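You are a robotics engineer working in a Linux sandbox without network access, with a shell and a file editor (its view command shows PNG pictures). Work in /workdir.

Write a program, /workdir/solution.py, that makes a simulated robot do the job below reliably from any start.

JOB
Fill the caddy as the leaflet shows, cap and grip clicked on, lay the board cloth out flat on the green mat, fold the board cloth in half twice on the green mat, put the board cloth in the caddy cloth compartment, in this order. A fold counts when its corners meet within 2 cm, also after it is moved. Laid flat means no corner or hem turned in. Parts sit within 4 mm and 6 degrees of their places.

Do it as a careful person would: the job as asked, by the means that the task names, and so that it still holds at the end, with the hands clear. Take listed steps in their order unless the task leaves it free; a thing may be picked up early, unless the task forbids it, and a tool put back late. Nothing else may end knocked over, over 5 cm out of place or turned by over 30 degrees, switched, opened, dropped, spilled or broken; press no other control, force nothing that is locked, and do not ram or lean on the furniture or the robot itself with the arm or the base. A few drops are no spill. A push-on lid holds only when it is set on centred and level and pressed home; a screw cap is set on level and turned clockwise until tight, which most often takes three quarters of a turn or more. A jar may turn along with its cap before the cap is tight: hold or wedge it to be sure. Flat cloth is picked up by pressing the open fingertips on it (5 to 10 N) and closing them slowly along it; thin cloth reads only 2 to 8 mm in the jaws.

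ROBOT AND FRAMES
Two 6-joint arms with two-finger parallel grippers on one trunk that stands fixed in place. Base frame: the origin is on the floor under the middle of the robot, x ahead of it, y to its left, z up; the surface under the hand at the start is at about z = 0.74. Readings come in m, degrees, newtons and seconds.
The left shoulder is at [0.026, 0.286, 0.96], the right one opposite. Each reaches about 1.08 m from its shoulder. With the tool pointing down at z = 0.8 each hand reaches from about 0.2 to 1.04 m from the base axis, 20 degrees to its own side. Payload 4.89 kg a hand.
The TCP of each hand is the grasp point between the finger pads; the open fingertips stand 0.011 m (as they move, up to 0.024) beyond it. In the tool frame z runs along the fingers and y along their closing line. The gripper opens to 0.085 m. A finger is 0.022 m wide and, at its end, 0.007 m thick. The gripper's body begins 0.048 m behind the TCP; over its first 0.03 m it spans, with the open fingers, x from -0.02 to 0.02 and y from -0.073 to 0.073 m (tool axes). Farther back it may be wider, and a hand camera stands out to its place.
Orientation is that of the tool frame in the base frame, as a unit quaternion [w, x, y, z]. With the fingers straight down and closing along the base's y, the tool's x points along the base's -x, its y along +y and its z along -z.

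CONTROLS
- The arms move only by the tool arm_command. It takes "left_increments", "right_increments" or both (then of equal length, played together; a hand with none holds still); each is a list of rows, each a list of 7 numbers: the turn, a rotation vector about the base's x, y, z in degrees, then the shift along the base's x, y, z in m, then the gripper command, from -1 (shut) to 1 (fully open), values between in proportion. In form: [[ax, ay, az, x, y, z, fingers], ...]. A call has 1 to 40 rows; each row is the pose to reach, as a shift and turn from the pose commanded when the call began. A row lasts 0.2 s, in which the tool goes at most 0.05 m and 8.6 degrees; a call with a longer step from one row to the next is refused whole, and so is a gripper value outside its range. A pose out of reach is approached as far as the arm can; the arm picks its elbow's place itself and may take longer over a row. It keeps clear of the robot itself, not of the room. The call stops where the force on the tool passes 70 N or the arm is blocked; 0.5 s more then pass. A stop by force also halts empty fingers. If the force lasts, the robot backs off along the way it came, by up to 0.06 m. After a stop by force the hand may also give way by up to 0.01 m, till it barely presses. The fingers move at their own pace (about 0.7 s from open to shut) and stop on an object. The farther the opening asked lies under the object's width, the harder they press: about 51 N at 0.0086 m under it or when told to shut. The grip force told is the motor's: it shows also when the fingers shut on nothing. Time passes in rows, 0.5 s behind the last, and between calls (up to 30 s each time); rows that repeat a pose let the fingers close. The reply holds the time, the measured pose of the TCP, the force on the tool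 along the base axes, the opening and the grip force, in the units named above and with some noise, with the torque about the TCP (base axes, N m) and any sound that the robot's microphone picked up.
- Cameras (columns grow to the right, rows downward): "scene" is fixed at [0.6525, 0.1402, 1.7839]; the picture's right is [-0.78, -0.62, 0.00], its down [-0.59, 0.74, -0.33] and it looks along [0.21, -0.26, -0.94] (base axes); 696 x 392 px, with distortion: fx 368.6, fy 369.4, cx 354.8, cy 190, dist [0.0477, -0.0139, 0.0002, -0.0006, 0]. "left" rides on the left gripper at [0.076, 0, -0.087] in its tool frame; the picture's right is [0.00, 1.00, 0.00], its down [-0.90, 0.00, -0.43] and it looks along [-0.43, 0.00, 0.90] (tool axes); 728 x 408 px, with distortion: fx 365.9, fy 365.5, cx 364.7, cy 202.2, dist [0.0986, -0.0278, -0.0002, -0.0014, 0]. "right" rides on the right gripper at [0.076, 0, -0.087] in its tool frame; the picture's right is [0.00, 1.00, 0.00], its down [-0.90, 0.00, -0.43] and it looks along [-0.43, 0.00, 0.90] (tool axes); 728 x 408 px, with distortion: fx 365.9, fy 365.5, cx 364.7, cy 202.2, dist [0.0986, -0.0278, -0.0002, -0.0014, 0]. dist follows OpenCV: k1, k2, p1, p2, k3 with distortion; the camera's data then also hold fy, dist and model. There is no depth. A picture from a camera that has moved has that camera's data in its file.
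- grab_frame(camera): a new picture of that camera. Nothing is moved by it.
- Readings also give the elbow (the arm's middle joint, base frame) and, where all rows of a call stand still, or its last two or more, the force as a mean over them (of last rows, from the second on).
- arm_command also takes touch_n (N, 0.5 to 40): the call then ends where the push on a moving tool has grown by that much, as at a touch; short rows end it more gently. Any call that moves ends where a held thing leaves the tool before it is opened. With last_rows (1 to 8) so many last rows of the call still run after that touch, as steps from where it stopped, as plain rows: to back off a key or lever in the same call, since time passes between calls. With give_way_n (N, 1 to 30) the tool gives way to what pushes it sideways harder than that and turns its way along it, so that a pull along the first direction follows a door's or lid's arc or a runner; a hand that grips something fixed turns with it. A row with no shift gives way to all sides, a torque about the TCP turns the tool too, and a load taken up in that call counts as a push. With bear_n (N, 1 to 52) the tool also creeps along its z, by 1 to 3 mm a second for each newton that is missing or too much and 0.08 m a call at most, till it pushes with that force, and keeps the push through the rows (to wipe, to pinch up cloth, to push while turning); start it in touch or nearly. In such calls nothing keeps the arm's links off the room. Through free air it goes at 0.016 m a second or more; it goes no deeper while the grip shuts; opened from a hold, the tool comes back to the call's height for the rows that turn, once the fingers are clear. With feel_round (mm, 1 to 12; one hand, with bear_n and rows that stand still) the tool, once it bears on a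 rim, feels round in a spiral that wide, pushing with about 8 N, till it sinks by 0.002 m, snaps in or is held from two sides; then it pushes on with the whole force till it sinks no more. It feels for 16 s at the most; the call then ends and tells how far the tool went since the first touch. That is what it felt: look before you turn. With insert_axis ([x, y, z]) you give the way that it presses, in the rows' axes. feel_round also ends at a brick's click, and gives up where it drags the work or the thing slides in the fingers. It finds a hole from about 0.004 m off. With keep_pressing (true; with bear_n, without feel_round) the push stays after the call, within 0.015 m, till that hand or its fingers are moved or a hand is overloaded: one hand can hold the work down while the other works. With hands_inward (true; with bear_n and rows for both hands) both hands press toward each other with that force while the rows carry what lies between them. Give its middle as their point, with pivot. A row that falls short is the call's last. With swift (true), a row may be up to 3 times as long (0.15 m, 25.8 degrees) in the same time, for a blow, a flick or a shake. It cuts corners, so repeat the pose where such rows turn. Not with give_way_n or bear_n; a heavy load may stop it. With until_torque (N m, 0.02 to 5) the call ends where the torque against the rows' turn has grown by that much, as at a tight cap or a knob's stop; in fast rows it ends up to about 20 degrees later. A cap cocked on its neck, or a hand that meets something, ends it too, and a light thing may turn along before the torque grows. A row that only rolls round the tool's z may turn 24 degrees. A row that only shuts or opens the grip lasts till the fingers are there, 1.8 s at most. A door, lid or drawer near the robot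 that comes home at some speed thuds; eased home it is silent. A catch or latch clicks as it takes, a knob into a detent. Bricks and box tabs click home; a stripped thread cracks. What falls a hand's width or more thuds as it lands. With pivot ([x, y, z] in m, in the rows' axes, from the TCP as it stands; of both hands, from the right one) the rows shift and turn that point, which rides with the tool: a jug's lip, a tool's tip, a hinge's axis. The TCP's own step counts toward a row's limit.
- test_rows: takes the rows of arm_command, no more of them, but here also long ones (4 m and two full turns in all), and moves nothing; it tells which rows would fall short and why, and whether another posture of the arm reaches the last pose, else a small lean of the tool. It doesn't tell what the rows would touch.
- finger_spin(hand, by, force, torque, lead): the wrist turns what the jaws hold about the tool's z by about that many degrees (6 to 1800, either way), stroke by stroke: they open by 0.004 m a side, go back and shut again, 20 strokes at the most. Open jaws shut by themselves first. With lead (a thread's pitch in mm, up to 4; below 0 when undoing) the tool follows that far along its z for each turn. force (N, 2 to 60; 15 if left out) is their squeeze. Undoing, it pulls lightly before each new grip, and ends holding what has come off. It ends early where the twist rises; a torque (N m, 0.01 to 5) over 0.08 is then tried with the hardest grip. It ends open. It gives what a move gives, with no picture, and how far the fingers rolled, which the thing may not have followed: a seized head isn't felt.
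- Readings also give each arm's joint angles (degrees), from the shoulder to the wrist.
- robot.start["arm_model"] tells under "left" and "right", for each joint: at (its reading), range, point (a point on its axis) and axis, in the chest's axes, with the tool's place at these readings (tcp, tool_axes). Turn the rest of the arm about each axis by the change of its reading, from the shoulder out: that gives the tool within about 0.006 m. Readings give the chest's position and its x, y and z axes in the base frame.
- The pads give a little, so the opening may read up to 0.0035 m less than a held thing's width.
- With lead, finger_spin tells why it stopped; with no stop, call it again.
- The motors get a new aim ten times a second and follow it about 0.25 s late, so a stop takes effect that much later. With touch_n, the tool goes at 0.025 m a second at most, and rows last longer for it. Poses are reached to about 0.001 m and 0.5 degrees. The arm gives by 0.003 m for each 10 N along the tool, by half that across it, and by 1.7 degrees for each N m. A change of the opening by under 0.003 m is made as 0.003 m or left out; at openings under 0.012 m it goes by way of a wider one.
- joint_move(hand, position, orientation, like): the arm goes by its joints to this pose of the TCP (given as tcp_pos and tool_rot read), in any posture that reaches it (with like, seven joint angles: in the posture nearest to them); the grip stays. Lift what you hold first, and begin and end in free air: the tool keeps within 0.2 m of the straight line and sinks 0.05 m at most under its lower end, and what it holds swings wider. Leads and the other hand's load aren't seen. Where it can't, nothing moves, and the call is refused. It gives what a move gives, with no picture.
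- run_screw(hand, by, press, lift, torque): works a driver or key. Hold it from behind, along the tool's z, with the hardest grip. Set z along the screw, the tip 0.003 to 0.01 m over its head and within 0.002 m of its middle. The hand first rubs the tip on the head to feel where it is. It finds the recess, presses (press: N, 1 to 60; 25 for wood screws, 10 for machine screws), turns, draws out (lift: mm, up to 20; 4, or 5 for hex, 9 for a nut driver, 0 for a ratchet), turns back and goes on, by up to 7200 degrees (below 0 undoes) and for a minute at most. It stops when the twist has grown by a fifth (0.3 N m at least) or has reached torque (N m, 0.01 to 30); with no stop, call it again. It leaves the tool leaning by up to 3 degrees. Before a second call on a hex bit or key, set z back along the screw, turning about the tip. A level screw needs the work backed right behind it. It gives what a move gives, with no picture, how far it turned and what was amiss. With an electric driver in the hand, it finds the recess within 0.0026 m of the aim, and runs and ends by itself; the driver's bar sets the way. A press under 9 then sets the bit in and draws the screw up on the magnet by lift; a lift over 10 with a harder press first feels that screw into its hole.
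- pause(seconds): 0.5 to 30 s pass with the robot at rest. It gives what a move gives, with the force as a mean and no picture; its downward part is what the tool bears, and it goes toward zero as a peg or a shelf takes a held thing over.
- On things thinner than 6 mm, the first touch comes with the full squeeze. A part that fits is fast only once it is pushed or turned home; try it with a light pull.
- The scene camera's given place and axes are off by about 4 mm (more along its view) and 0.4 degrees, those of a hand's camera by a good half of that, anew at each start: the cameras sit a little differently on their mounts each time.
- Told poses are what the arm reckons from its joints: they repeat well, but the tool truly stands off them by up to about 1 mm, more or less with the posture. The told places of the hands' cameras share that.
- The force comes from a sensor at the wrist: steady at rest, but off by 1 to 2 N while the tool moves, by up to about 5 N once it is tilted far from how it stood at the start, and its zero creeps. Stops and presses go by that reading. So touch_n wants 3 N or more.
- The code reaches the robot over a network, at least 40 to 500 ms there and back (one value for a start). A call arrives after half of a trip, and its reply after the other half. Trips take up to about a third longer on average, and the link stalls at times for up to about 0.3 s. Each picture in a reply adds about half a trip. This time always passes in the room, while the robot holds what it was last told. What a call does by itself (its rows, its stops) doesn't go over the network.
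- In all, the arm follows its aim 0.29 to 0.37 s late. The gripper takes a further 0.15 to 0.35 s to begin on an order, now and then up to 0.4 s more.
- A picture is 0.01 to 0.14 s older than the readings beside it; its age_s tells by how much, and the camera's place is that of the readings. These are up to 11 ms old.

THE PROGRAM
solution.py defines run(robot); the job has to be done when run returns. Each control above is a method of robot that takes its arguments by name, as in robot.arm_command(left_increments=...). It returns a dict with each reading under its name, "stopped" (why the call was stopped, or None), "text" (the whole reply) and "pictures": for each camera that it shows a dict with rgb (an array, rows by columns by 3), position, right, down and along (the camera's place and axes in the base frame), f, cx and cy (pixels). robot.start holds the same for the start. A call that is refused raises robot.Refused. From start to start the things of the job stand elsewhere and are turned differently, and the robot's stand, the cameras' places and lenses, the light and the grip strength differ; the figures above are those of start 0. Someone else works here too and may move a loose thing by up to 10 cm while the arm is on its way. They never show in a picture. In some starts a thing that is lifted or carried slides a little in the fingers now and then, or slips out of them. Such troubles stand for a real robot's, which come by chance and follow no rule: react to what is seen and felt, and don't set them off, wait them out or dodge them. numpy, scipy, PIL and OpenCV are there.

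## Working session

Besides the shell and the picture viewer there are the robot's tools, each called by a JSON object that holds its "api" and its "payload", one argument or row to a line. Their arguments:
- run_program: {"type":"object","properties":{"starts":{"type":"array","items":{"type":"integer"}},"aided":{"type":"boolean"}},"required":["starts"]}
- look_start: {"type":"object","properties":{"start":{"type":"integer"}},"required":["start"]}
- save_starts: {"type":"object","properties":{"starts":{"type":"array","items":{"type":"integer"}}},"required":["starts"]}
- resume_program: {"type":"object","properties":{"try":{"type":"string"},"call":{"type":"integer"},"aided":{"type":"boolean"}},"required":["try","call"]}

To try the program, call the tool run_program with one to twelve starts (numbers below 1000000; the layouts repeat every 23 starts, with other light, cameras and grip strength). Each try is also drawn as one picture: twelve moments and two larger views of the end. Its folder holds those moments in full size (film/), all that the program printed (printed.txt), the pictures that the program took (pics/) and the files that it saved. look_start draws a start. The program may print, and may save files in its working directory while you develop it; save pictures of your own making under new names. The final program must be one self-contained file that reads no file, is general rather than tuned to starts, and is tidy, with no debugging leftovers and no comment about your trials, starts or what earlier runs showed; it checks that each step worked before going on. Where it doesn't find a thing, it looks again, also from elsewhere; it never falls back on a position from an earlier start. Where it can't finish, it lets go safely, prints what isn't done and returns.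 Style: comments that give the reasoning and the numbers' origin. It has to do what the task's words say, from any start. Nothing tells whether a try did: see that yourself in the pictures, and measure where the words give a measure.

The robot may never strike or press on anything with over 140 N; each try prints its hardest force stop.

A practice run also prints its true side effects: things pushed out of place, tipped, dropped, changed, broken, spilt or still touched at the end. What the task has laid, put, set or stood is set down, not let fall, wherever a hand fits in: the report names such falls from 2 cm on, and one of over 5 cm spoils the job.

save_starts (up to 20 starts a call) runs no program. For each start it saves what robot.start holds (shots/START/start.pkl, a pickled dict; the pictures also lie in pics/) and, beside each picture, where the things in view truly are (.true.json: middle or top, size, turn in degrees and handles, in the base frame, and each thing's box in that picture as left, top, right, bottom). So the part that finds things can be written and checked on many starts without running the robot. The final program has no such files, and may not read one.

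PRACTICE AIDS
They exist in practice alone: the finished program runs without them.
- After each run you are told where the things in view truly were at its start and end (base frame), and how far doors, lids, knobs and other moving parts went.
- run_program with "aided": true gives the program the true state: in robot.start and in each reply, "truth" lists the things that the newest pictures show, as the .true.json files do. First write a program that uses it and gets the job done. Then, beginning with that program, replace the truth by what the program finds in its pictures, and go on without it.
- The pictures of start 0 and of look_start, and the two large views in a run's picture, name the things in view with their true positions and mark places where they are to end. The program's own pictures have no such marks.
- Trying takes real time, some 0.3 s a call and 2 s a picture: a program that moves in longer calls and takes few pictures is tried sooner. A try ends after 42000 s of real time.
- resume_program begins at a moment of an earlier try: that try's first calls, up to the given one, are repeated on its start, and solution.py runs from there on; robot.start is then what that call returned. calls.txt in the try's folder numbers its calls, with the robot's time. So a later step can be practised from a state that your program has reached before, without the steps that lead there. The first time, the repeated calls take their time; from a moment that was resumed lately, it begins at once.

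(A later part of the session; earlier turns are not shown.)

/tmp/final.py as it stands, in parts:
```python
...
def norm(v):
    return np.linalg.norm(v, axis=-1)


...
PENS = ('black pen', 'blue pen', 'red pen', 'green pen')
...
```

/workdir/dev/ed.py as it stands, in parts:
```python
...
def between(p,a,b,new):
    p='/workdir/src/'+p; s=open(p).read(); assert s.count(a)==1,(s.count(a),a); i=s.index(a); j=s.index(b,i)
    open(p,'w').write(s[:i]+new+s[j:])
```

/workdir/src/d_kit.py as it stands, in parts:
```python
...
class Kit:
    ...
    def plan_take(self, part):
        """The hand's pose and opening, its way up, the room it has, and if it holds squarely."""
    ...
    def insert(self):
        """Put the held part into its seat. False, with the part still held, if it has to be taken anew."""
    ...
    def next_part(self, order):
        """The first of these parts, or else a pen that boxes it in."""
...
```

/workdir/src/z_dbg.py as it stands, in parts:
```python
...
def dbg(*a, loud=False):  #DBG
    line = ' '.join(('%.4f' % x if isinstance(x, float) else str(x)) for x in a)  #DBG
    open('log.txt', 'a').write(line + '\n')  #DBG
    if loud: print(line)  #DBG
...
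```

```bash
cd /workdir; cat src/d_kit.py
```

```text
# ---------------------------------------------------------------- filling the caddy

CLEAR_Z = TABLE + 0.155   # the pens, tallest on the table, reach up 0.14
UNDER = {'grip': 'pad', 'cap': 'bottle'}    # what clicks onto what
AMPLE = 0.012             # room beyond this is not worth a more awkward pose
Take = namedtuple('Take', 'p R gap way room square')


def choose(hand, P, R, cost, gap, balls, load=None, between=np.empty((0, 4))):
    """The best of these hand poses, and a straight way from it up above everything.

    `load` is a held Thing in the tool's frame, `between` the balls of what is to come between
    the jaws. Returns (index, way up, room) or None.
    """
    index = np.flatnonzero(in_reach(hand, P, R) & (lowest(P, R, gap) > TABLE + 0.0015))
    if not len(index):
        return None
    balls = balls[norm(balls[:, :2] - P[:, :2].mean(0)) < 0.3]
    index = index[np.argsort(cost[index])][:4000]
    room = np.concatenate([clearance(hand, P[part], R[part], gap, balls)
                           for part in np.array_split(index, len(index) // 400 + 1)])

    def price(k, room):
        return cost[k] + 8000 * np.maximum(AMPLE - room, 0)

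    best = None
    slants = grid([0, -0.015, -0.035, -0.06, -0.1], [0, -0.03, 0.03, -0.08, 0.08])
    shares = np.linspace(0.12, 1, 8)
    for j in np.argsort(price(index, room))[:40]:
        k = index[j]
        if best and price(k, room[j]) >= best[0]:
            break
        carried = np.empty((0, 4))
        if load is not None:
            carried = load.out_of(P[k], R[k]).balls()
        bottom = min([lowest(P[k], R[k], gap), *(carried[:, 2] - carried[:, 3])])
        for slant in slants:
            way = at(slant, max(CLEAR_Z - bottom, 0.03))
            path, same = P[k] + shares[:, None] * way, np.repeat(R[k][None], len(shares), 0)
            if not in_reach(hand, path, same).all():
                continue
            free = min(room[j], clearance(hand, path, same, gap, balls).min(),
                       clearance(hand, path, same, gap, between).min() * 2)
            if load is not None:
                free = min(free, *(0.006 + room_between(carried + [*(share * way), 0], balls)
                                   for share in shares[1:]))
            total = price(k, free) + 60 * norm(slant)
            if best is None or total < best[0]:
                best = (total, k, way, free)
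    return best[1:] if best else None


def clamped(part):
    """A part, in the tool's frame, once the closing jaws have brought it round and centred it."""
    closing, axis = np.array([0., 1., 0.]), part.R[:, 2]
    side = part.R[:, 1] * part.R[1, 1] if part.shape.length else closing - axis * axis[1]
    part = part.out_of(np.zeros(3), Rotation.align_vectors([closing], [unit(side)])[0].as_matrix())
    return part.posed(part.p - part.middle[1] * closing, part.R)


class Slipped(Exception):
    """The part is no longer in the jaws."""


class Kit:
    """Puts the parts into the caddy with the right hand."""

    def __init__(self, arms, eyes):
        self.arms, self.eyes = arms, eyes
        self.things = eyes.things

    def travel(self, pose, gap):
        """Go to a pose above everything, from another such pose."""
        self.arms.gap[RIGHT] = gap
        self.arms.travel(RIGHT, pose)

    def carry(self, *poses, **options):
        """Move with the load, and make sure that it is still there."""
        arms, load = self.arms, self.eyes.load
        done = arms.move(RIGHT, *poses, **options)
        self.things[load.name] = load.out_of(*arms.pose(RIGHT))
        # The jaws are asked to go 7 mm under its width, and only get there without it.
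        if arms.opening(RIGHT) < load.shape.width - 0.005 or 'left the tool' in arms.last['text']:
            raise Slipped
        return done

    def rise(self):
        """Open a little, and go straight up until the hand is above everything."""
        arms = self.arms
        self.eyes.load = None
        arms.grip({RIGHT: min(arms.gap[RIGHT] + 0.017, OPEN)}, hold=1)
        p, R = arms.pose(RIGHT)
        found = choose(RIGHT, p[None], R[None], np.zeros(1), arms.gap[RIGHT], self.eyes.fixed)
        arms.move(RIGHT, (p + (found[1] if found else [-0.05, 0, 0.15]), R), step=0.03)

    def unload(self):
        """Lower what is still held onto a free spot, however it sits in the jaws."""
        arms, load = self.arms, self.eyes.load
        if load:
            p, spot = arms.pos(RIGHT), self.free_spot(load.name)
            high = max(p[2], CLEAR_Z + 0.1)
            arms.move(RIGHT, (at(p, high), None), (at(spot, high), None), (spot + 0.14 * UP, None))
            arms.move(RIGHT, (spot, None), touch_n=3)
        self.rise()

    # ---- taking

    def grasps(self, part):
        """Hand poses that take a part, their costs, the opening, and which hold it squarely."""
        shape = part.shape
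        if shape.length:
            spin, lean, roll, flip, off = grid(
                np.arange(-30, 31, 6), np.arange(-54, 55, 3), [0, -8, 8], [0, 180], [0, 0.02, -0.02, 0.035, -0.035]).T
            cost, square = abs(spin) + 0.3 * abs(lean), spin == 0
        elif part.upright:
            spin, lean, roll, flip, off = grid(
                np.arange(-180, 180, 5), np.arange(0, 61, 3), [0, -8, 8, -16, 16], [0, 180], [0]).T
            cost, square = 0.3 * lean, True
        else:
            # What has fallen over is best taken aslant from its top, so that the hand can stand it up.
            spin, lean, roll, flip, off = grid(
                np.arange(-180, 180, 6), np.arange(12, 151, 6), np.arange(-32, 33, 8), [0, 180],
                [0, -0.25 * shape.height, -0.5 * shape.height] if shape.grip_z else [0]).T
            cost, square = 0.3 * abs(lean - 42), (lean <= 60) & bool(shape.grip_z)
        gap = shape.width + (0.014 if part.upright and not shape.length else 0.022)
        square = square & (roll == 0) & (off == 0)
        R = tool(spin, lean, roll) @ rz(flip)
        # The pads' middle, 5 mm beyond the TCP, goes on the part's axis.
        P = -0.005 * R[:, :, 2] * [1, 1, 0]
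        if shape.grip_z:
            P[:, 2] = shape.grip_z + off
        elif part.lying:
            P[:, 2] = shape.height / 2 - 0.015 * R[:, 2, 2]
        else:
            # Low parts are held by their upper part, so that the fingers clear their seat.
            slope = tip(shape.width) * R[:, 2, 2] - 0.011 * abs(R[:, 2, 0])
            P[:, 2] = np.where(square & (abs(lean) < 25), 0.0065, 0.003) - slope + gap / 2 * abs(R[:, 2, 1])
            P[:, 0] += off
        P, R = part.place(P), part.R @ R
        fine = R[:, 2, 2] < -0.45
        if not part.upright:
            # The fingers are drawn back till they clear the table; their tips still have to pass its axis.
            floor = max(part.place(shape.outline)[:, 2].min(), TABLE)
            low = np.minimum(lowest(P, R, shape.width), lowest(P, R, gap))
            back = np.maximum(floor + 0.002 - low, 0) / np.maximum(-R[:, 2, 2], 0.1)
            P, fine = P - back[:, None] * R[:, :, 2], fine & (back < tip(shape.width) - 0.006)
            cost = cost + 100 * abs(R[:, 2, 1])
        cost = cost + abs(roll) + 300 * abs(off) + 15 * ~square + 0.02 * abs(posture(RIGHT, P, R)[1])
        return P[fine], R[fine], cost[fine], gap, square[fine]

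    def plan_take(self, part):
        """The hand's pose and opening, its way up, the room it has, and if it holds squarely."""
        P, R, cost, gap, square = self.grasps(part)
        if part.name in PENS:
            cost = cost + 30 * (R[:, 2, 2] < -0.97)   # a lean of 14 degrees reaches every hole
        balls = self.eyes.obstacles(part.name)
        found = choose(RIGHT, P, R, cost, gap, balls, between=part.balls())
        if found is None:
            return None
        k = found[0]
        found = choose(RIGHT, P[[k]], R[[k]], cost[[k]], gap, balls, part.into(P[k], R[k]), part.balls()) or found
        return Take(P[k], R[k], gap, found[1], found[2], square[k])

    def draw_out(self, part):
        """Press lightly on a part that lies against something, and draw it away from there."""
        arms, balls = self.arms, self.eyes.obstacles(part.name)
        away = max(part.across, -part.across, key=lambda way: room_between(part.balls() + [*(0.015 * way), 0], balls)
                   + room_between(part.balls() + [*(0.03 * way), 0], balls))
        ahead = max(FINGER + 0.002 - part.shape.width / 2, -0.005)
        R = np.array([tool(bearing(away) + flip, 0, roll) for flip, roll in grid([0, 180], range(-40, 41, 5))])
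        P = at(part.middle + ahead * away, part.place(part.shape.outline)[:, 2].max()) - tip(0) * R[:, :, 2]
        found = choose(RIGHT, P, R, 100 * R[:, 2, 2], 0, balls)
        if not found or found[2] < 0:
            return
        p, R, way, gained = P[found[0]] - ahead * away, R[found[0]], found[1], 0
        dbg('DRAW OUT', away, ahead, found, loud=True)  #DBG
        self.travel((p + ahead * away + way, R), 0)
        while gained < 0.011:
            # What rolls goes half as far as the fingers, and would spring back from under their rounded edge.
            start = max(ahead, gained - 0.005)
            roll = gained + 0.0065 - start
            arms.move(RIGHT, (p + start * away + 0.012 * UP, R), step=0.03, hold=1)
            arms.move(RIGHT, (p + start * away - 0.006 * UP, R), touch_n=3)
            arms.shift(RIGHT, 2 * roll * away, step=0.002, hold=3, bear_n=4, insert_axis=DOWN)
            arms.shift(RIGHT, 0.012 * UP, step=0.003)
            gained += roll
        arms.shift(RIGHT, way, step=0.03)

    def approach(self, name):
        """Bring the open hand to just above a part, looking twice that it is still there."""
        arms, eyes = self.arms, self.eyes
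        for _ in range(5):
            part = self.things[name]
            plan = self.plan_take(part)
            if plan is None or plan.room < 0.001:
                if part.lying or part.shape.length:
                    self.draw_out(part)
                raise Trouble(f'there was no room to take the {name}')
            p, R, gap, way, _, square = plan
            dbg('take', name, part.p, 'lean %.0f' % np.degrees(np.arccos(-R[2, 2])), 'roll %.0f' % posture(RIGHT, p, R)[1], way, plan.room, square)  #DBG
            self.travel((p + way, R), gap)
            grasp = (p - part.middle, R)
            for share in (0.3, None):
                seen = eyes.check(name, eyes.snap(RIGHT))
                now = self.things[name]
                if not seen or norm(now.p - part.p) > 0.006:
                    break
                swing = rz(wrap(now.yaw - part.yaw) if part.shape.length else 0)
                p, R = now.middle + swing @ grasp[0], swing @ grasp[1]
                if share is None:
                    return p, R, way, square
                arms.move(RIGHT, (p + share * way, R), step=0.035, hold=1)
            dbg('MOVED', name, seen, loud=True)  #DBG
            arms.move(RIGHT, (p + way, R))
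            if not seen:
                eyes.find(name)
        raise Trouble(f'the {name} does not keep still')

    def take(self, name):
        """Grip a part and lift it clear. True if it sits squarely in the jaws."""
        arms = self.arms
        p, R, way, square = self.approach(name)
        part = self.things[name]
        arms.move(RIGHT, (p + 0.02 * unit(way), R), step=0.03)
        arms.move(RIGHT, (p, R), touch_n=6)
        dbg('  at', arms.pos(RIGHT) - p, arms.force(RIGHT))  #DBG
        if norm(arms.pos(RIGHT) - p) > 0.004:
            raise Slipped   # a finger has landed on something
        arms.grip({RIGHT: part.shape.width - 0.007}, rows=2, hold=2)
        dbg('  held', arms.opening(RIGHT), arms.last['right_grasp_force'], arms.force(RIGHT), arms.pos(RIGHT) - p)  #DBG
        p, R = arms.pose(RIGHT)
        self.eyes.load = clamped(Thing(name, part.p, part.R).into(p, R))
        if abs(arms.opening(RIGHT) - part.shape.width + 0.001) > 0.004:
            raise Slipped
        first = 0.032 if part.sunk > 0.02 else 0.004    # straight up out of a hole
        self.carry((p + first * UP, R), (p + way, R), step=0.03)
        return square

    def check_load(self, picture):
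        """Allow for a part that has slid down in the jaws."""
        pose = self.arms.pose(RIGHT)
        held = self.eyes.load.out_of(*pose)
        now = max((fit(held.moved(np.array([0, 0, -slid, 0, 0, 0])), [picture], IN_HAND)
                   for slid in (0, 0.004, 0.009)), key=lambda thing: round(thing.match, 1))
        dbg('  load', held.name, 'match %.2f views %.2f' % (now.match, now.views), ((now.p - held.p) * 1000).round(1))  #DBG
        self.eyes.audit(held.name, held, 'inhand')  #DBG
        if now.match >= FOUND and abs(now.p[2] - held.p[2]) > 0.003:
            self.eyes.load = now.into(*pose)

    # ---- putting

    def plan_put(self, goal, skip=()):
        """The hand pose that holds the load at its goal, and the way down to it."""
        load = self.eyes.load
        turns = np.array([0., 180.]) if load.shape.length else np.arange(0., 360., 5)
        R = goal.R @ rz(turns) @ load.R.T
        P = goal.p - R @ load.p
        cost = 0.05 * abs(posture(RIGHT, P, R)[1] - posture(RIGHT, *self.arms.pose(RIGHT))[1]) + 100 * abs(R[:, 2, 1])
        gap = load.shape.width + 0.01
        # Fingertips that stand out beyond a lying part leave it the last centimetre to sink.
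        P[:, 2] += (TABLE + 0.002 - lowest(P, R, gap)).clip(0, 0.02 if goal.lying else 0.004)
        found = choose(RIGHT, P, R, cost, gap, self.eyes.obstacles(load.name, *skip), load)
        if found is None or found[2] < 0.002 or R[found[0], 2, 2] > -0.3:
            return None
        return P[found[0]], R[found[0]], found[1]

    def let_go(self, way):
        arms = self.arms
        arms.grip({RIGHT: self.eyes.load.shape.width + 0.01}, hold=1)
        self.eyes.load = None
        p = arms.pos(RIGHT)
        arms.move(RIGHT, (p + 0.015 * UP, None), (p + way, None), step=0.03, hold=1)

    def free_spot(self, name):
        spots = grid(np.arange(0.66, 0.87, 0.02), self.eyes.mat.p[1] - np.arange(0.2, 0.8, 0.02), [TABLE])
        balls = self.eyes.obstacles(name)
        free = (norm(spots[:, None, :2] - balls[:, :2]) - balls[:, 3]).min(1)
        caddy = self.things['caddy']
        free[(abs((spots - caddy.p) @ caddy.R)[:, :2] < CADDY_HALF).all(1)] = 0
        free[self.eyes.on_mat(spots, 0.07)] = 0
        return spots[np.argmax(np.minimum(free, 0.13) - 0.05 * norm(spots - [0.78, -0.4, TABLE]))]

    def set_down(self):
        """Put the held part on a free spot nearby, to take it again more squarely.

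        If the hand cannot stand it up, it lays it down with its top toward the robot, or to one side.
        """
        load = self.eyes.load
        name, spot, half = load.name, self.free_spot(load.name), load.shape.height / 2
        goals = [Thing(name, spot, rz(load.out_of(*self.arms.pose(RIGHT)).yaw))]
        if not load.shape.length:
            goals += [Thing(name, spot + load.shape.width / 2 * UP - half * R[:, 2], R)
                      for R in rz([180, 135, -135, 90, -90]) @ ry(90)]
        for goal in goals:
            if plan := self.plan_put(goal):
                break
        else:
            raise Trouble(f'there is no room to set the {name} down')
        p, R, way = plan
        self.carry((p + way, R))
        self.carry((p + 0.03 * UP, R), step=0.035)
        self.carry((p - 0.01 * UP, R), touch_n=3)
        dbg('  set down', load.name, goal.p, goal.R[:, 2], self.arms.pos(RIGHT) - p)  #DBG
        self.let_go(way)
        self.things[name] = goal

    def seat(self, name):
        """Where a part belongs, and how deep it sinks on its way there."""
        caddy = self.things['caddy']
        level = rz(caddy.yaw)
        if name in UNDER:
            under = next(thing for thing in caddy.carried() if thing.name == UNDER[name])
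            height, depth = (0.0145, 0.009) if name == 'grip' else (0.091, 0.025)
            return Thing(name, under.p + height * UP, rz(under.yaw)), depth
        spot = (RECESS if name == 'pad' else BOTTLE_HOLE if name == 'bottle'
                else PEN_HOLES[self.eyes.dots.index(name)])
        depth = CADDY_TOP - spot[2]
        return Thing(name, caddy.place(at(spot, CADDY_TOP)) - depth * UP, level, sunk=depth + 0.002), depth

    def press(self):
        """Bear straight down, harder and harder, until a snap is heard; it may take 45 N."""
        arms = self.arms
        for force in (20, 36, 52):
            if not self.snapped():
                arms.send({RIGHT: [arms.pose(RIGHT)] * 6}, bear_n=force, insert_axis=DOWN)
                dbg('  press', force, arms.pos(RIGHT), arms.force(RIGHT), arms.opening(RIGHT))  #DBG

    def snapped(self):
        """A part snaps as it goes home, and pops if it is pulled off again."""
        return self.arms.heard.rfind('snap') > self.arms.heard.rfind('pop')

    def press_on_top(self, name):
        """Press a part home with the shut fingertips, for want of a snap while it was held."""
        arms, part = self.arms, self.things[name]
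        R = arms.rot(RIGHT)
        p = part.place([0, 0, part.shape.height]) - tip(0) * R[:, 2]
        self.travel((at(p, max(p[2] + 0.03, arms.pos(RIGHT)[2])), R), 0)
        arms.move(RIGHT, (p + 0.015 * UP, R))
        arms.move(RIGHT, (p - 0.006 * UP, R), touch_n=6)
        self.press()
        arms.travel(RIGHT, (at(p, CLEAR_Z + 0.03), R))
        arms.grip({RIGHT: OPEN})

    def hover(self):
        """Bring the held part over its seat, looking twice that the caddy is still there.

        Returns the hand's orientation and its way back up, or None if it cannot get there.
        """
        eyes, name = self.eyes, self.eyes.load.name
        skip = ('caddy', UNDER.get(name))
        for _ in range(4):
            plan = self.plan_put(self.seat(name)[0], skip)
            if plan is None:
                return None
            p, R, way = plan
            dbg('put', name, p, 'roll %.0f' % posture(RIGHT, p, R)[1], way)  #DBG
            caddy = self.things['caddy']
            aside = -0.04 * caddy.R[:, 1] if eyes.load.shape.length else 0   # a box would hide the holes
            self.carry((p + way + aside, R), hold=1)
            picture = eyes.snap(RIGHT)
            self.check_load(picture)
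            if not eyes.check('caddy', picture):
                eyes.find('caddy')
            elif norm(self.things['caddy'].p - caddy.p) < 0.006:
                # A second look from close by leaves the least of the camera's error.
                goal, depth = self.seat(name)
                above = min(self.turned_like(goal, R), key=lambda Q: norm(turn_of(Q @ R.T)))
                p, R = goal.p - above @ eyes.load.p, above
                self.carry((p + way, R), (p + (depth + 0.025) * UP, R), step=0.03, hold=1)
                if eyes.check('caddy', eyes.snap(RIGHT)) and norm(self.seat(name)[0].p - goal.p) < 0.004:
                    return R, way
                self.carry((p + way, R))
                eyes.find('caddy')
            dbg('MOVED caddy', loud=True)  #DBG
        raise Trouble('the caddy does not keep still')

    def insert(self):
        """Put the held part into its seat. False, with the part still held, if it has to be taken anew."""
        arms, name = self.arms, self.eyes.load.name
        over = self.hover()
        if over is None:
            return False
        (R, way), (goal, depth) = over, self.seat(name)
        p = goal.p - R @ self.eyes.load.p

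        def high():
            return arms.pos(RIGHT)[2] - p[2]

        arms.heard = ''
        self.carry((p + (depth + 0.012) * UP, R), step=0.02)
        self.carry((p - 0.004 * UP, R), touch_n=4, hold=1)
        dbg('  touch', name, arms.pos(RIGHT) - p, arms.force(RIGHT))  #DBG
        if name == 'pad':
            if high() > 0.0035:
                self.tap_round(p, R, high())
        elif high() > min(depth - 0.004, 0.007):    # it stands on a rim
            for width in (3, 7):
                arms.send({RIGHT: [arms.pose(RIGHT)] * 3}, bear_n=8, feel_round=width, insert_axis=DOWN)
                dbg('  felt', name, width, arms.pos(RIGHT) - p, arms.force(RIGHT), arms.opening(RIGHT), loud=width > 3)  #DBG
                if high() < (0.0075 if name in UNDER else 0.014):   # the rest it sinks when let go
                    break
            else:   # it has come askew in the jaws
                self.carry((arms.pos(RIGHT) + 0.02 * UP, R), (p + way, R), step=0.03)
                return False
        if name in UNDER:
            arms.grip({RIGHT: 0}, hold=1)   # the hardest grip, or the jaws slide down the part
            self.press()
            dbg('  CLICK', name, self.snapped(), arms.pos(RIGHT) - p, loud=not self.snapped())  #DBG
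        else:
            arms.shift(RIGHT, arms.force(RIGHT) * 0.0003)   # the arm gives 0.3 mm a newton
        self.let_go(way)
        self.things[name] = goal
        return True

    def tap_round(self, p, R, high):
        """Try the pad a little to each side until it sinks; felt round, it would drag the caddy.

        The recess is 5 mm deep and leaves it 1 to 1.2 mm a side.
        """
        sides = grid([0, -1, 1], [0, -1, 1])[[1, 2, 3, 6, 4, 5, 7, 8]]
        for side in [*(0.0015 * sides), *(0.003 * sides[:4]), (0, 0)]:
            q = p + self.things['caddy'].R @ at(side, 0)
            self.carry((at(self.arms.pos(RIGHT), p[2] + high + 0.003), R), (q + (high + 0.003) * UP, R))
            self.carry((q - 0.004 * UP, R), touch_n=4, hold=1)
            dbg('  tap', side, self.arms.pos(RIGHT) - p, loud=True)  #DBG
            if self.arms.pos(RIGHT)[2] - p[2] < high - 0.0025:
                break

    def turned_like(self, goal, R):
        """The hand's orientations near R that hold the load as its goal lies."""
        load = self.eyes.load
        return goal.R @ rz([0, 180]) @ load.R.T if load.shape.length else [R]

    def in_place(self, name):
        """Whether a part sits in its seat; from then on the caddy carries it."""
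        part, goal, caddy = self.things[name], self.seat(name)[0], self.things['caddy']
        askew = abs(wrap(part.yaw - goal.yaw, 180)) if part.shape.length else 0
        # All but the pad are held to a millimetre by their holes, if they are in them at all.
        if abs(part.p - goal.p).max() > (0.003 if name == 'pad' else 0.007):
            return False
        if part.R[2, 2] < np.cos(np.radians(5)) or askew > 5:
            return False
        if name in UNDER and not self.snapped():
            dbg('NO SNAP', name, loud=True)  #DBG
            self.press_on_top(name)
            if not self.snapped():
                return False
        del self.things[name]
        caddy.contents = (*caddy.contents, goal.into(caddy.p, caddy.R))
        return True

    def fit(self, name):
        """Put a part into its seat. False if it has slipped or sits badly, and was found elsewhere."""
        eyes = self.eyes
        self.arms.heard = ''
        try:
            if not (self.take(name) and self.insert()):
                self.set_down()
                return False
            picture = eyes.snap(RIGHT)
            if eyes.check(name, picture, if_hidden=False) and eyes.check('caddy', picture) and self.in_place(name):
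                return True
            dbg('NOT IN PLACE', name, loud=True)  #DBG
        except Slipped:
            print(f'Looking again, because the {name} has slipped.')
            self.rise()
        except Trouble as trouble:
            print(f'Looking again, because {trouble}.')
            self.unload()
        self.see_caddy()    # feeling for a hole may have dragged it
        eyes.find(name, also=[self.seat(name)[0]])
        dbg('   found', name, self.things[name].p, self.things[name].R[2, 2], loud=True)  #DBG
        return self.in_place(name)

    def next_part(self, order):
        """The first of these parts, or else a pen that boxes it in."""
        part = self.things[order[0]]
        plan = self.plan_take(part)
        if (plan is not None and plan.room >= 0.004) or (part.name in PENS and part.upright):
            return part.name
        dbg('boxed in', order[0], loud=True)  #DBG
        away = {pen: norm(self.things[pen].p - part.p) for pen in order[1:] if pen in PENS}
        # Even a hand that leans by 60 degrees passes over a pen that stands 0.25 away.
        return min((pen for pen in away if away[pen] < 0.25), key=away.get, default=part.name)

    # ---- the caddy

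    def slide_caddy(self, stops):
        """Hold the compartment's wall and slide the caddy through these (x, y, yaw)."""
        arms, eyes, caddy = self.arms, self.eyes, self.things['caddy']
        holds = [(caddy.place([x, y, 0.037]), spin) for x, y, spin in
                 [(-0.1025, -0.02, 90), (0.1025, -0.02, 90), (-0.1025, -0.09, 90), (0.1025, -0.09, 90),
                  (0, -0.1535, 0)]]
        P = np.array([p for p, _ in holds for _ in range(14)])
        R = np.array([tool(caddy.yaw + spin + flip, lean) for _, spin in holds
                      for flip in (0, 180) for lean in (0, -10, 10, -20, 20, -30, 30)])
        cost = 100 * (1 + R[:, 2, 2]) + 30 * norm(P - caddy.p)
        poses, start = [], np.array([*caddy.p[:2], caddy.yaw])
        for stop in stops:
            stop = np.array([*stop[:2], start[2] + wrap(stop[2] - start[2])])
            count = int(max(norm(stop[:2] - start[:2]) / 0.02, abs(stop[2] - start[2]) / 6)) + 1
            poses += [start + (stop - start) * k / count for k in range(1, count + 1)]
            start = stop
        moved = [(at(s, caddy.p[2]) + (P - caddy.p) @ rz(s[2] - caddy.yaw).T, rz(s[2] - caddy.yaw) @ R)
                 for s in poses]
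        rolls = np.array([posture(RIGHT, *pose)[1] for pose in [(P, R), *moved]])
        fine = np.all([in_reach(RIGHT, *pose) for pose in moved], 0) & (abs(np.diff(rolls, axis=0)).max(0) < 90)
        found = fine.any() and choose(RIGHT, P[fine], R[fine], cost[fine], 0.03, eyes.obstacles('caddy'))
        if not found:
            raise Trouble('there is no hold on the caddy')
        k, way = np.flatnonzero(fine)[found[0]], found[1]
        self.travel((P[k] + way, R[k]), 0.03)
        arms.move(RIGHT, (P[k] + 0.03 * UP, R[k]), step=0.035)
        held = arms.move(RIGHT, (P[k], R[k]), touch_n=6)
        if held:
            arms.grip({RIGHT: 0}, rows=2, hold=2)
            dbg('wall', arms.opening(RIGHT), arms.force(RIGHT), arms.pos(RIGHT) - P[k])  #DBG
            # The wall is 5 mm thick, and pulls sideways only if it is not where it was seen.
            held = 0.002 < arms.opening(RIGHT) < 0.007
        if held:
            arms.send({RIGHT: [(p[k], r[k]) for p, r in moved + moved[-1:]]})
            dbg('slid', arms.force(RIGHT))  #DBG
            self.things['caddy'] = caddy.into(P[k], R[k]).out_of(*arms.pose(RIGHT))
        arms.grip({RIGHT: 0.03}, hold=1)
        p = arms.pos(RIGHT)
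        arms.move(RIGHT, (p + 0.03 * UP, None), (p + [-0.02, 0, 0.155], None))
        self.see_caddy()

    def see_caddy(self):
        """Look at the block from the compartment's side, where the pens hide least of it."""
        caddy = self.things['caddy']
        self.arms.gap[RIGHT] = OPEN
        picture = self.eyes.look(RIGHT, caddy.place([0, 0.12, CADDY_TOP]), np.clip(wrap(caddy.yaw + 90), -90, 90), 0.3)
        if not self.eyes.check('caddy', picture):
            self.eyes.find('caddy')

    def draw_caddy_near(self):
        """Slide the caddy, past the loose parts, until an upright hand reaches its block."""
        caddy = self.things['caddy']
        others = self.eyes.obstacles('caddy', *(thing.name for thing in caddy.contents))
        now = min(room_between(caddy.balls(), others), 0.012) - 0.002
        best = None
        for by in grid(np.arange(-0.16, 0.01, 0.02), np.arange(-0.1, 0.11, 0.02), [0]):
            far = [norm((caddy.place(spot) + by - BASE[RIGHT])[:2]) - limit for spot, limit in
                   [(RECESS, 0.87), (BOTTLE_HOLE, 0.87), (PEN_HOLES[0], 0.935), (PEN_HOLES[3], 0.935)]]
            cost = norm(by) + 10 * max(0, *far)
            # Its middle stays well on the table.
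            if caddy.p[0] + by[0] > 0.7 and (best is None or cost < best[0]) and all(
                    room_between(caddy.balls() + [*(by * share), 0], others) > now
                    for share in (0.25, 0.5, 0.75, 1)):
                best = (cost, by)
        if best and norm(best[1]) > 0.005:
            self.slide_caddy([(*(caddy.p + best[1])[:2], caddy.yaw)])

    def fill(self):
        self.draw_caddy_near()
        order, tries = ['pad', 'grip', 'bottle', 'cap', *self.eyes.dots], Counter()     # as on the leaflet
        while order:
            name = self.next_part(order)
            tries[name] += 1
            if self.fit(name):
                order.remove(name)
            elif tries[name] == 10:
                raise Trouble(f'the {name} is not in its place')

    def park_caddy(self):
        """Slide the caddy off the mat and turn its compartment toward the robot."""
        y = self.eyes.mat.p[1]
        # Any farther right than -0.3, the left hand would not reach into the compartment.
        goal, free = (0.755, max(y - 0.4, -0.3), -90), (0.73, y - 0.365)     # there it can turn without touching
        for _ in range(5):
            caddy = self.things['caddy']
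            off = wrap(goal[2] - caddy.yaw)
            if norm(caddy.p[:2] - goal[:2]) < 0.008 and abs(off) < 2.5:
                return
            yaw = caddy.yaw + np.clip(off, -100, 100)   # the wrist cannot follow a half turn
            stops = [(free[0], caddy.p[1], caddy.yaw), (*free, caddy.yaw), (*free, yaw)] if abs(off) > 6 else [
                (goal[0], caddy.p[1], yaw)]
            self.slide_caddy(stops + [goal] * int(abs(off) <= 100))
        raise Trouble('the caddy is not off the mat')
```

```bash
cd /workdir; python3 - <<'E'
import sys; sys.path.insert(0,'dev')
from ed import *
between('d_kit.py', '    def next_part(self, order):', '    # ---- the caddy', '''    def next_part(self, order):
        """The first of these parts, or else a pen that boxes it in where it has fallen."""
        part = self.things[order[0]]
        # Pad and grip cannot wait: pens in the caddy would bar the hand's way to their recess.
        if part.shape.length or (part.name in PENS and part.upright):
            return part.name
        plan = self.plan_take(part)
        if plan is not None and plan.room >= 0.004:
            return part.name
        dbg('boxed in', order[0], loud=True)  #DBG
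        away = {pen: norm(self.things[pen].p - part.p) for pen in order[1:] if pen in PENS}
        # Even a hand that leans by 60 degrees passes over a pen that stands 0.25 away.
        return min((pen for pen in away if away[pen] < 0.25), key=away.get, default=part.name)

''')
E
sed -n '/def next_part/,/def slide_caddy/p' src/d_kit.py; cat dev/ed.py; cat src/g_run.py
```

```text
    def next_part(self, order):
        """The first of these parts, or else a pen that boxes it in where it has fallen."""
        part = self.things[order[0]]
        # Pad and grip cannot wait: pens in the caddy would bar the hand's way to their recess.
        if part.shape.length or (part.name in PENS and part.upright):
            return part.name
        plan = self.plan_take(part)
        if plan is not None and plan.room >= 0.004:
            return part.name
        dbg('boxed in', order[0], loud=True)  #DBG
        away = {pen: norm(self.things[pen].p - part.p) for pen in order[1:] if pen in PENS}
        # Even a hand that leans by 60 degrees passes over a pen that stands 0.25 away.
        return min((pen for pen in away if away[pen] < 0.25), key=away.get, default=part.name)

    # ---- the caddy

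    def slide_caddy(self, stops):
def edit(p,*pairs):
    p='/workdir/src/'+p; s=open(p).read()
    for a,b in pairs:
        assert s.count(a)==1,(s.count(a),a)
        s=s.replace(a,b)
    open(p,'w').write(s)
def between(p,a,b,new):
    p='/workdir/src/'+p; s=open(p).read(); assert s.count(a)==1,(s.count(a),a); i=s.index(a); j=s.index(b,i)
    open(p,'w').write(s[:i]+new+s[j:])
# ---------------------------------------------------------------- the job

def run(robot):
    arms = Arms(robot)
    eyes = Eyes(arms)
    kit = Kit(arms, eyes)
    cloth = Cloth(arms, eyes, kit)
    undone = ['filling the caddy', 'spreading, folding and stowing the cloth']
    try:
        eyes.survey()
        kit.fill()
        dbg('DONE kit', '%.0f' % arms.last['time'], loud=True)  #DBG
        undone.pop(0)
        kit.park_caddy()
        cloth.put_away()
    except (Trouble, robot.Refused) as trouble:
        print(f'Giving up, because {trouble}. Not done: {"; ".join(undone)}.')
        with suppress(Trouble, robot.Refused):
            if eyes.load:
                kit.unload()
            cloth.settle()
    for hand in HANDS:
        with suppress(Trouble, robot.Refused):
            cloth.park(hand)
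```

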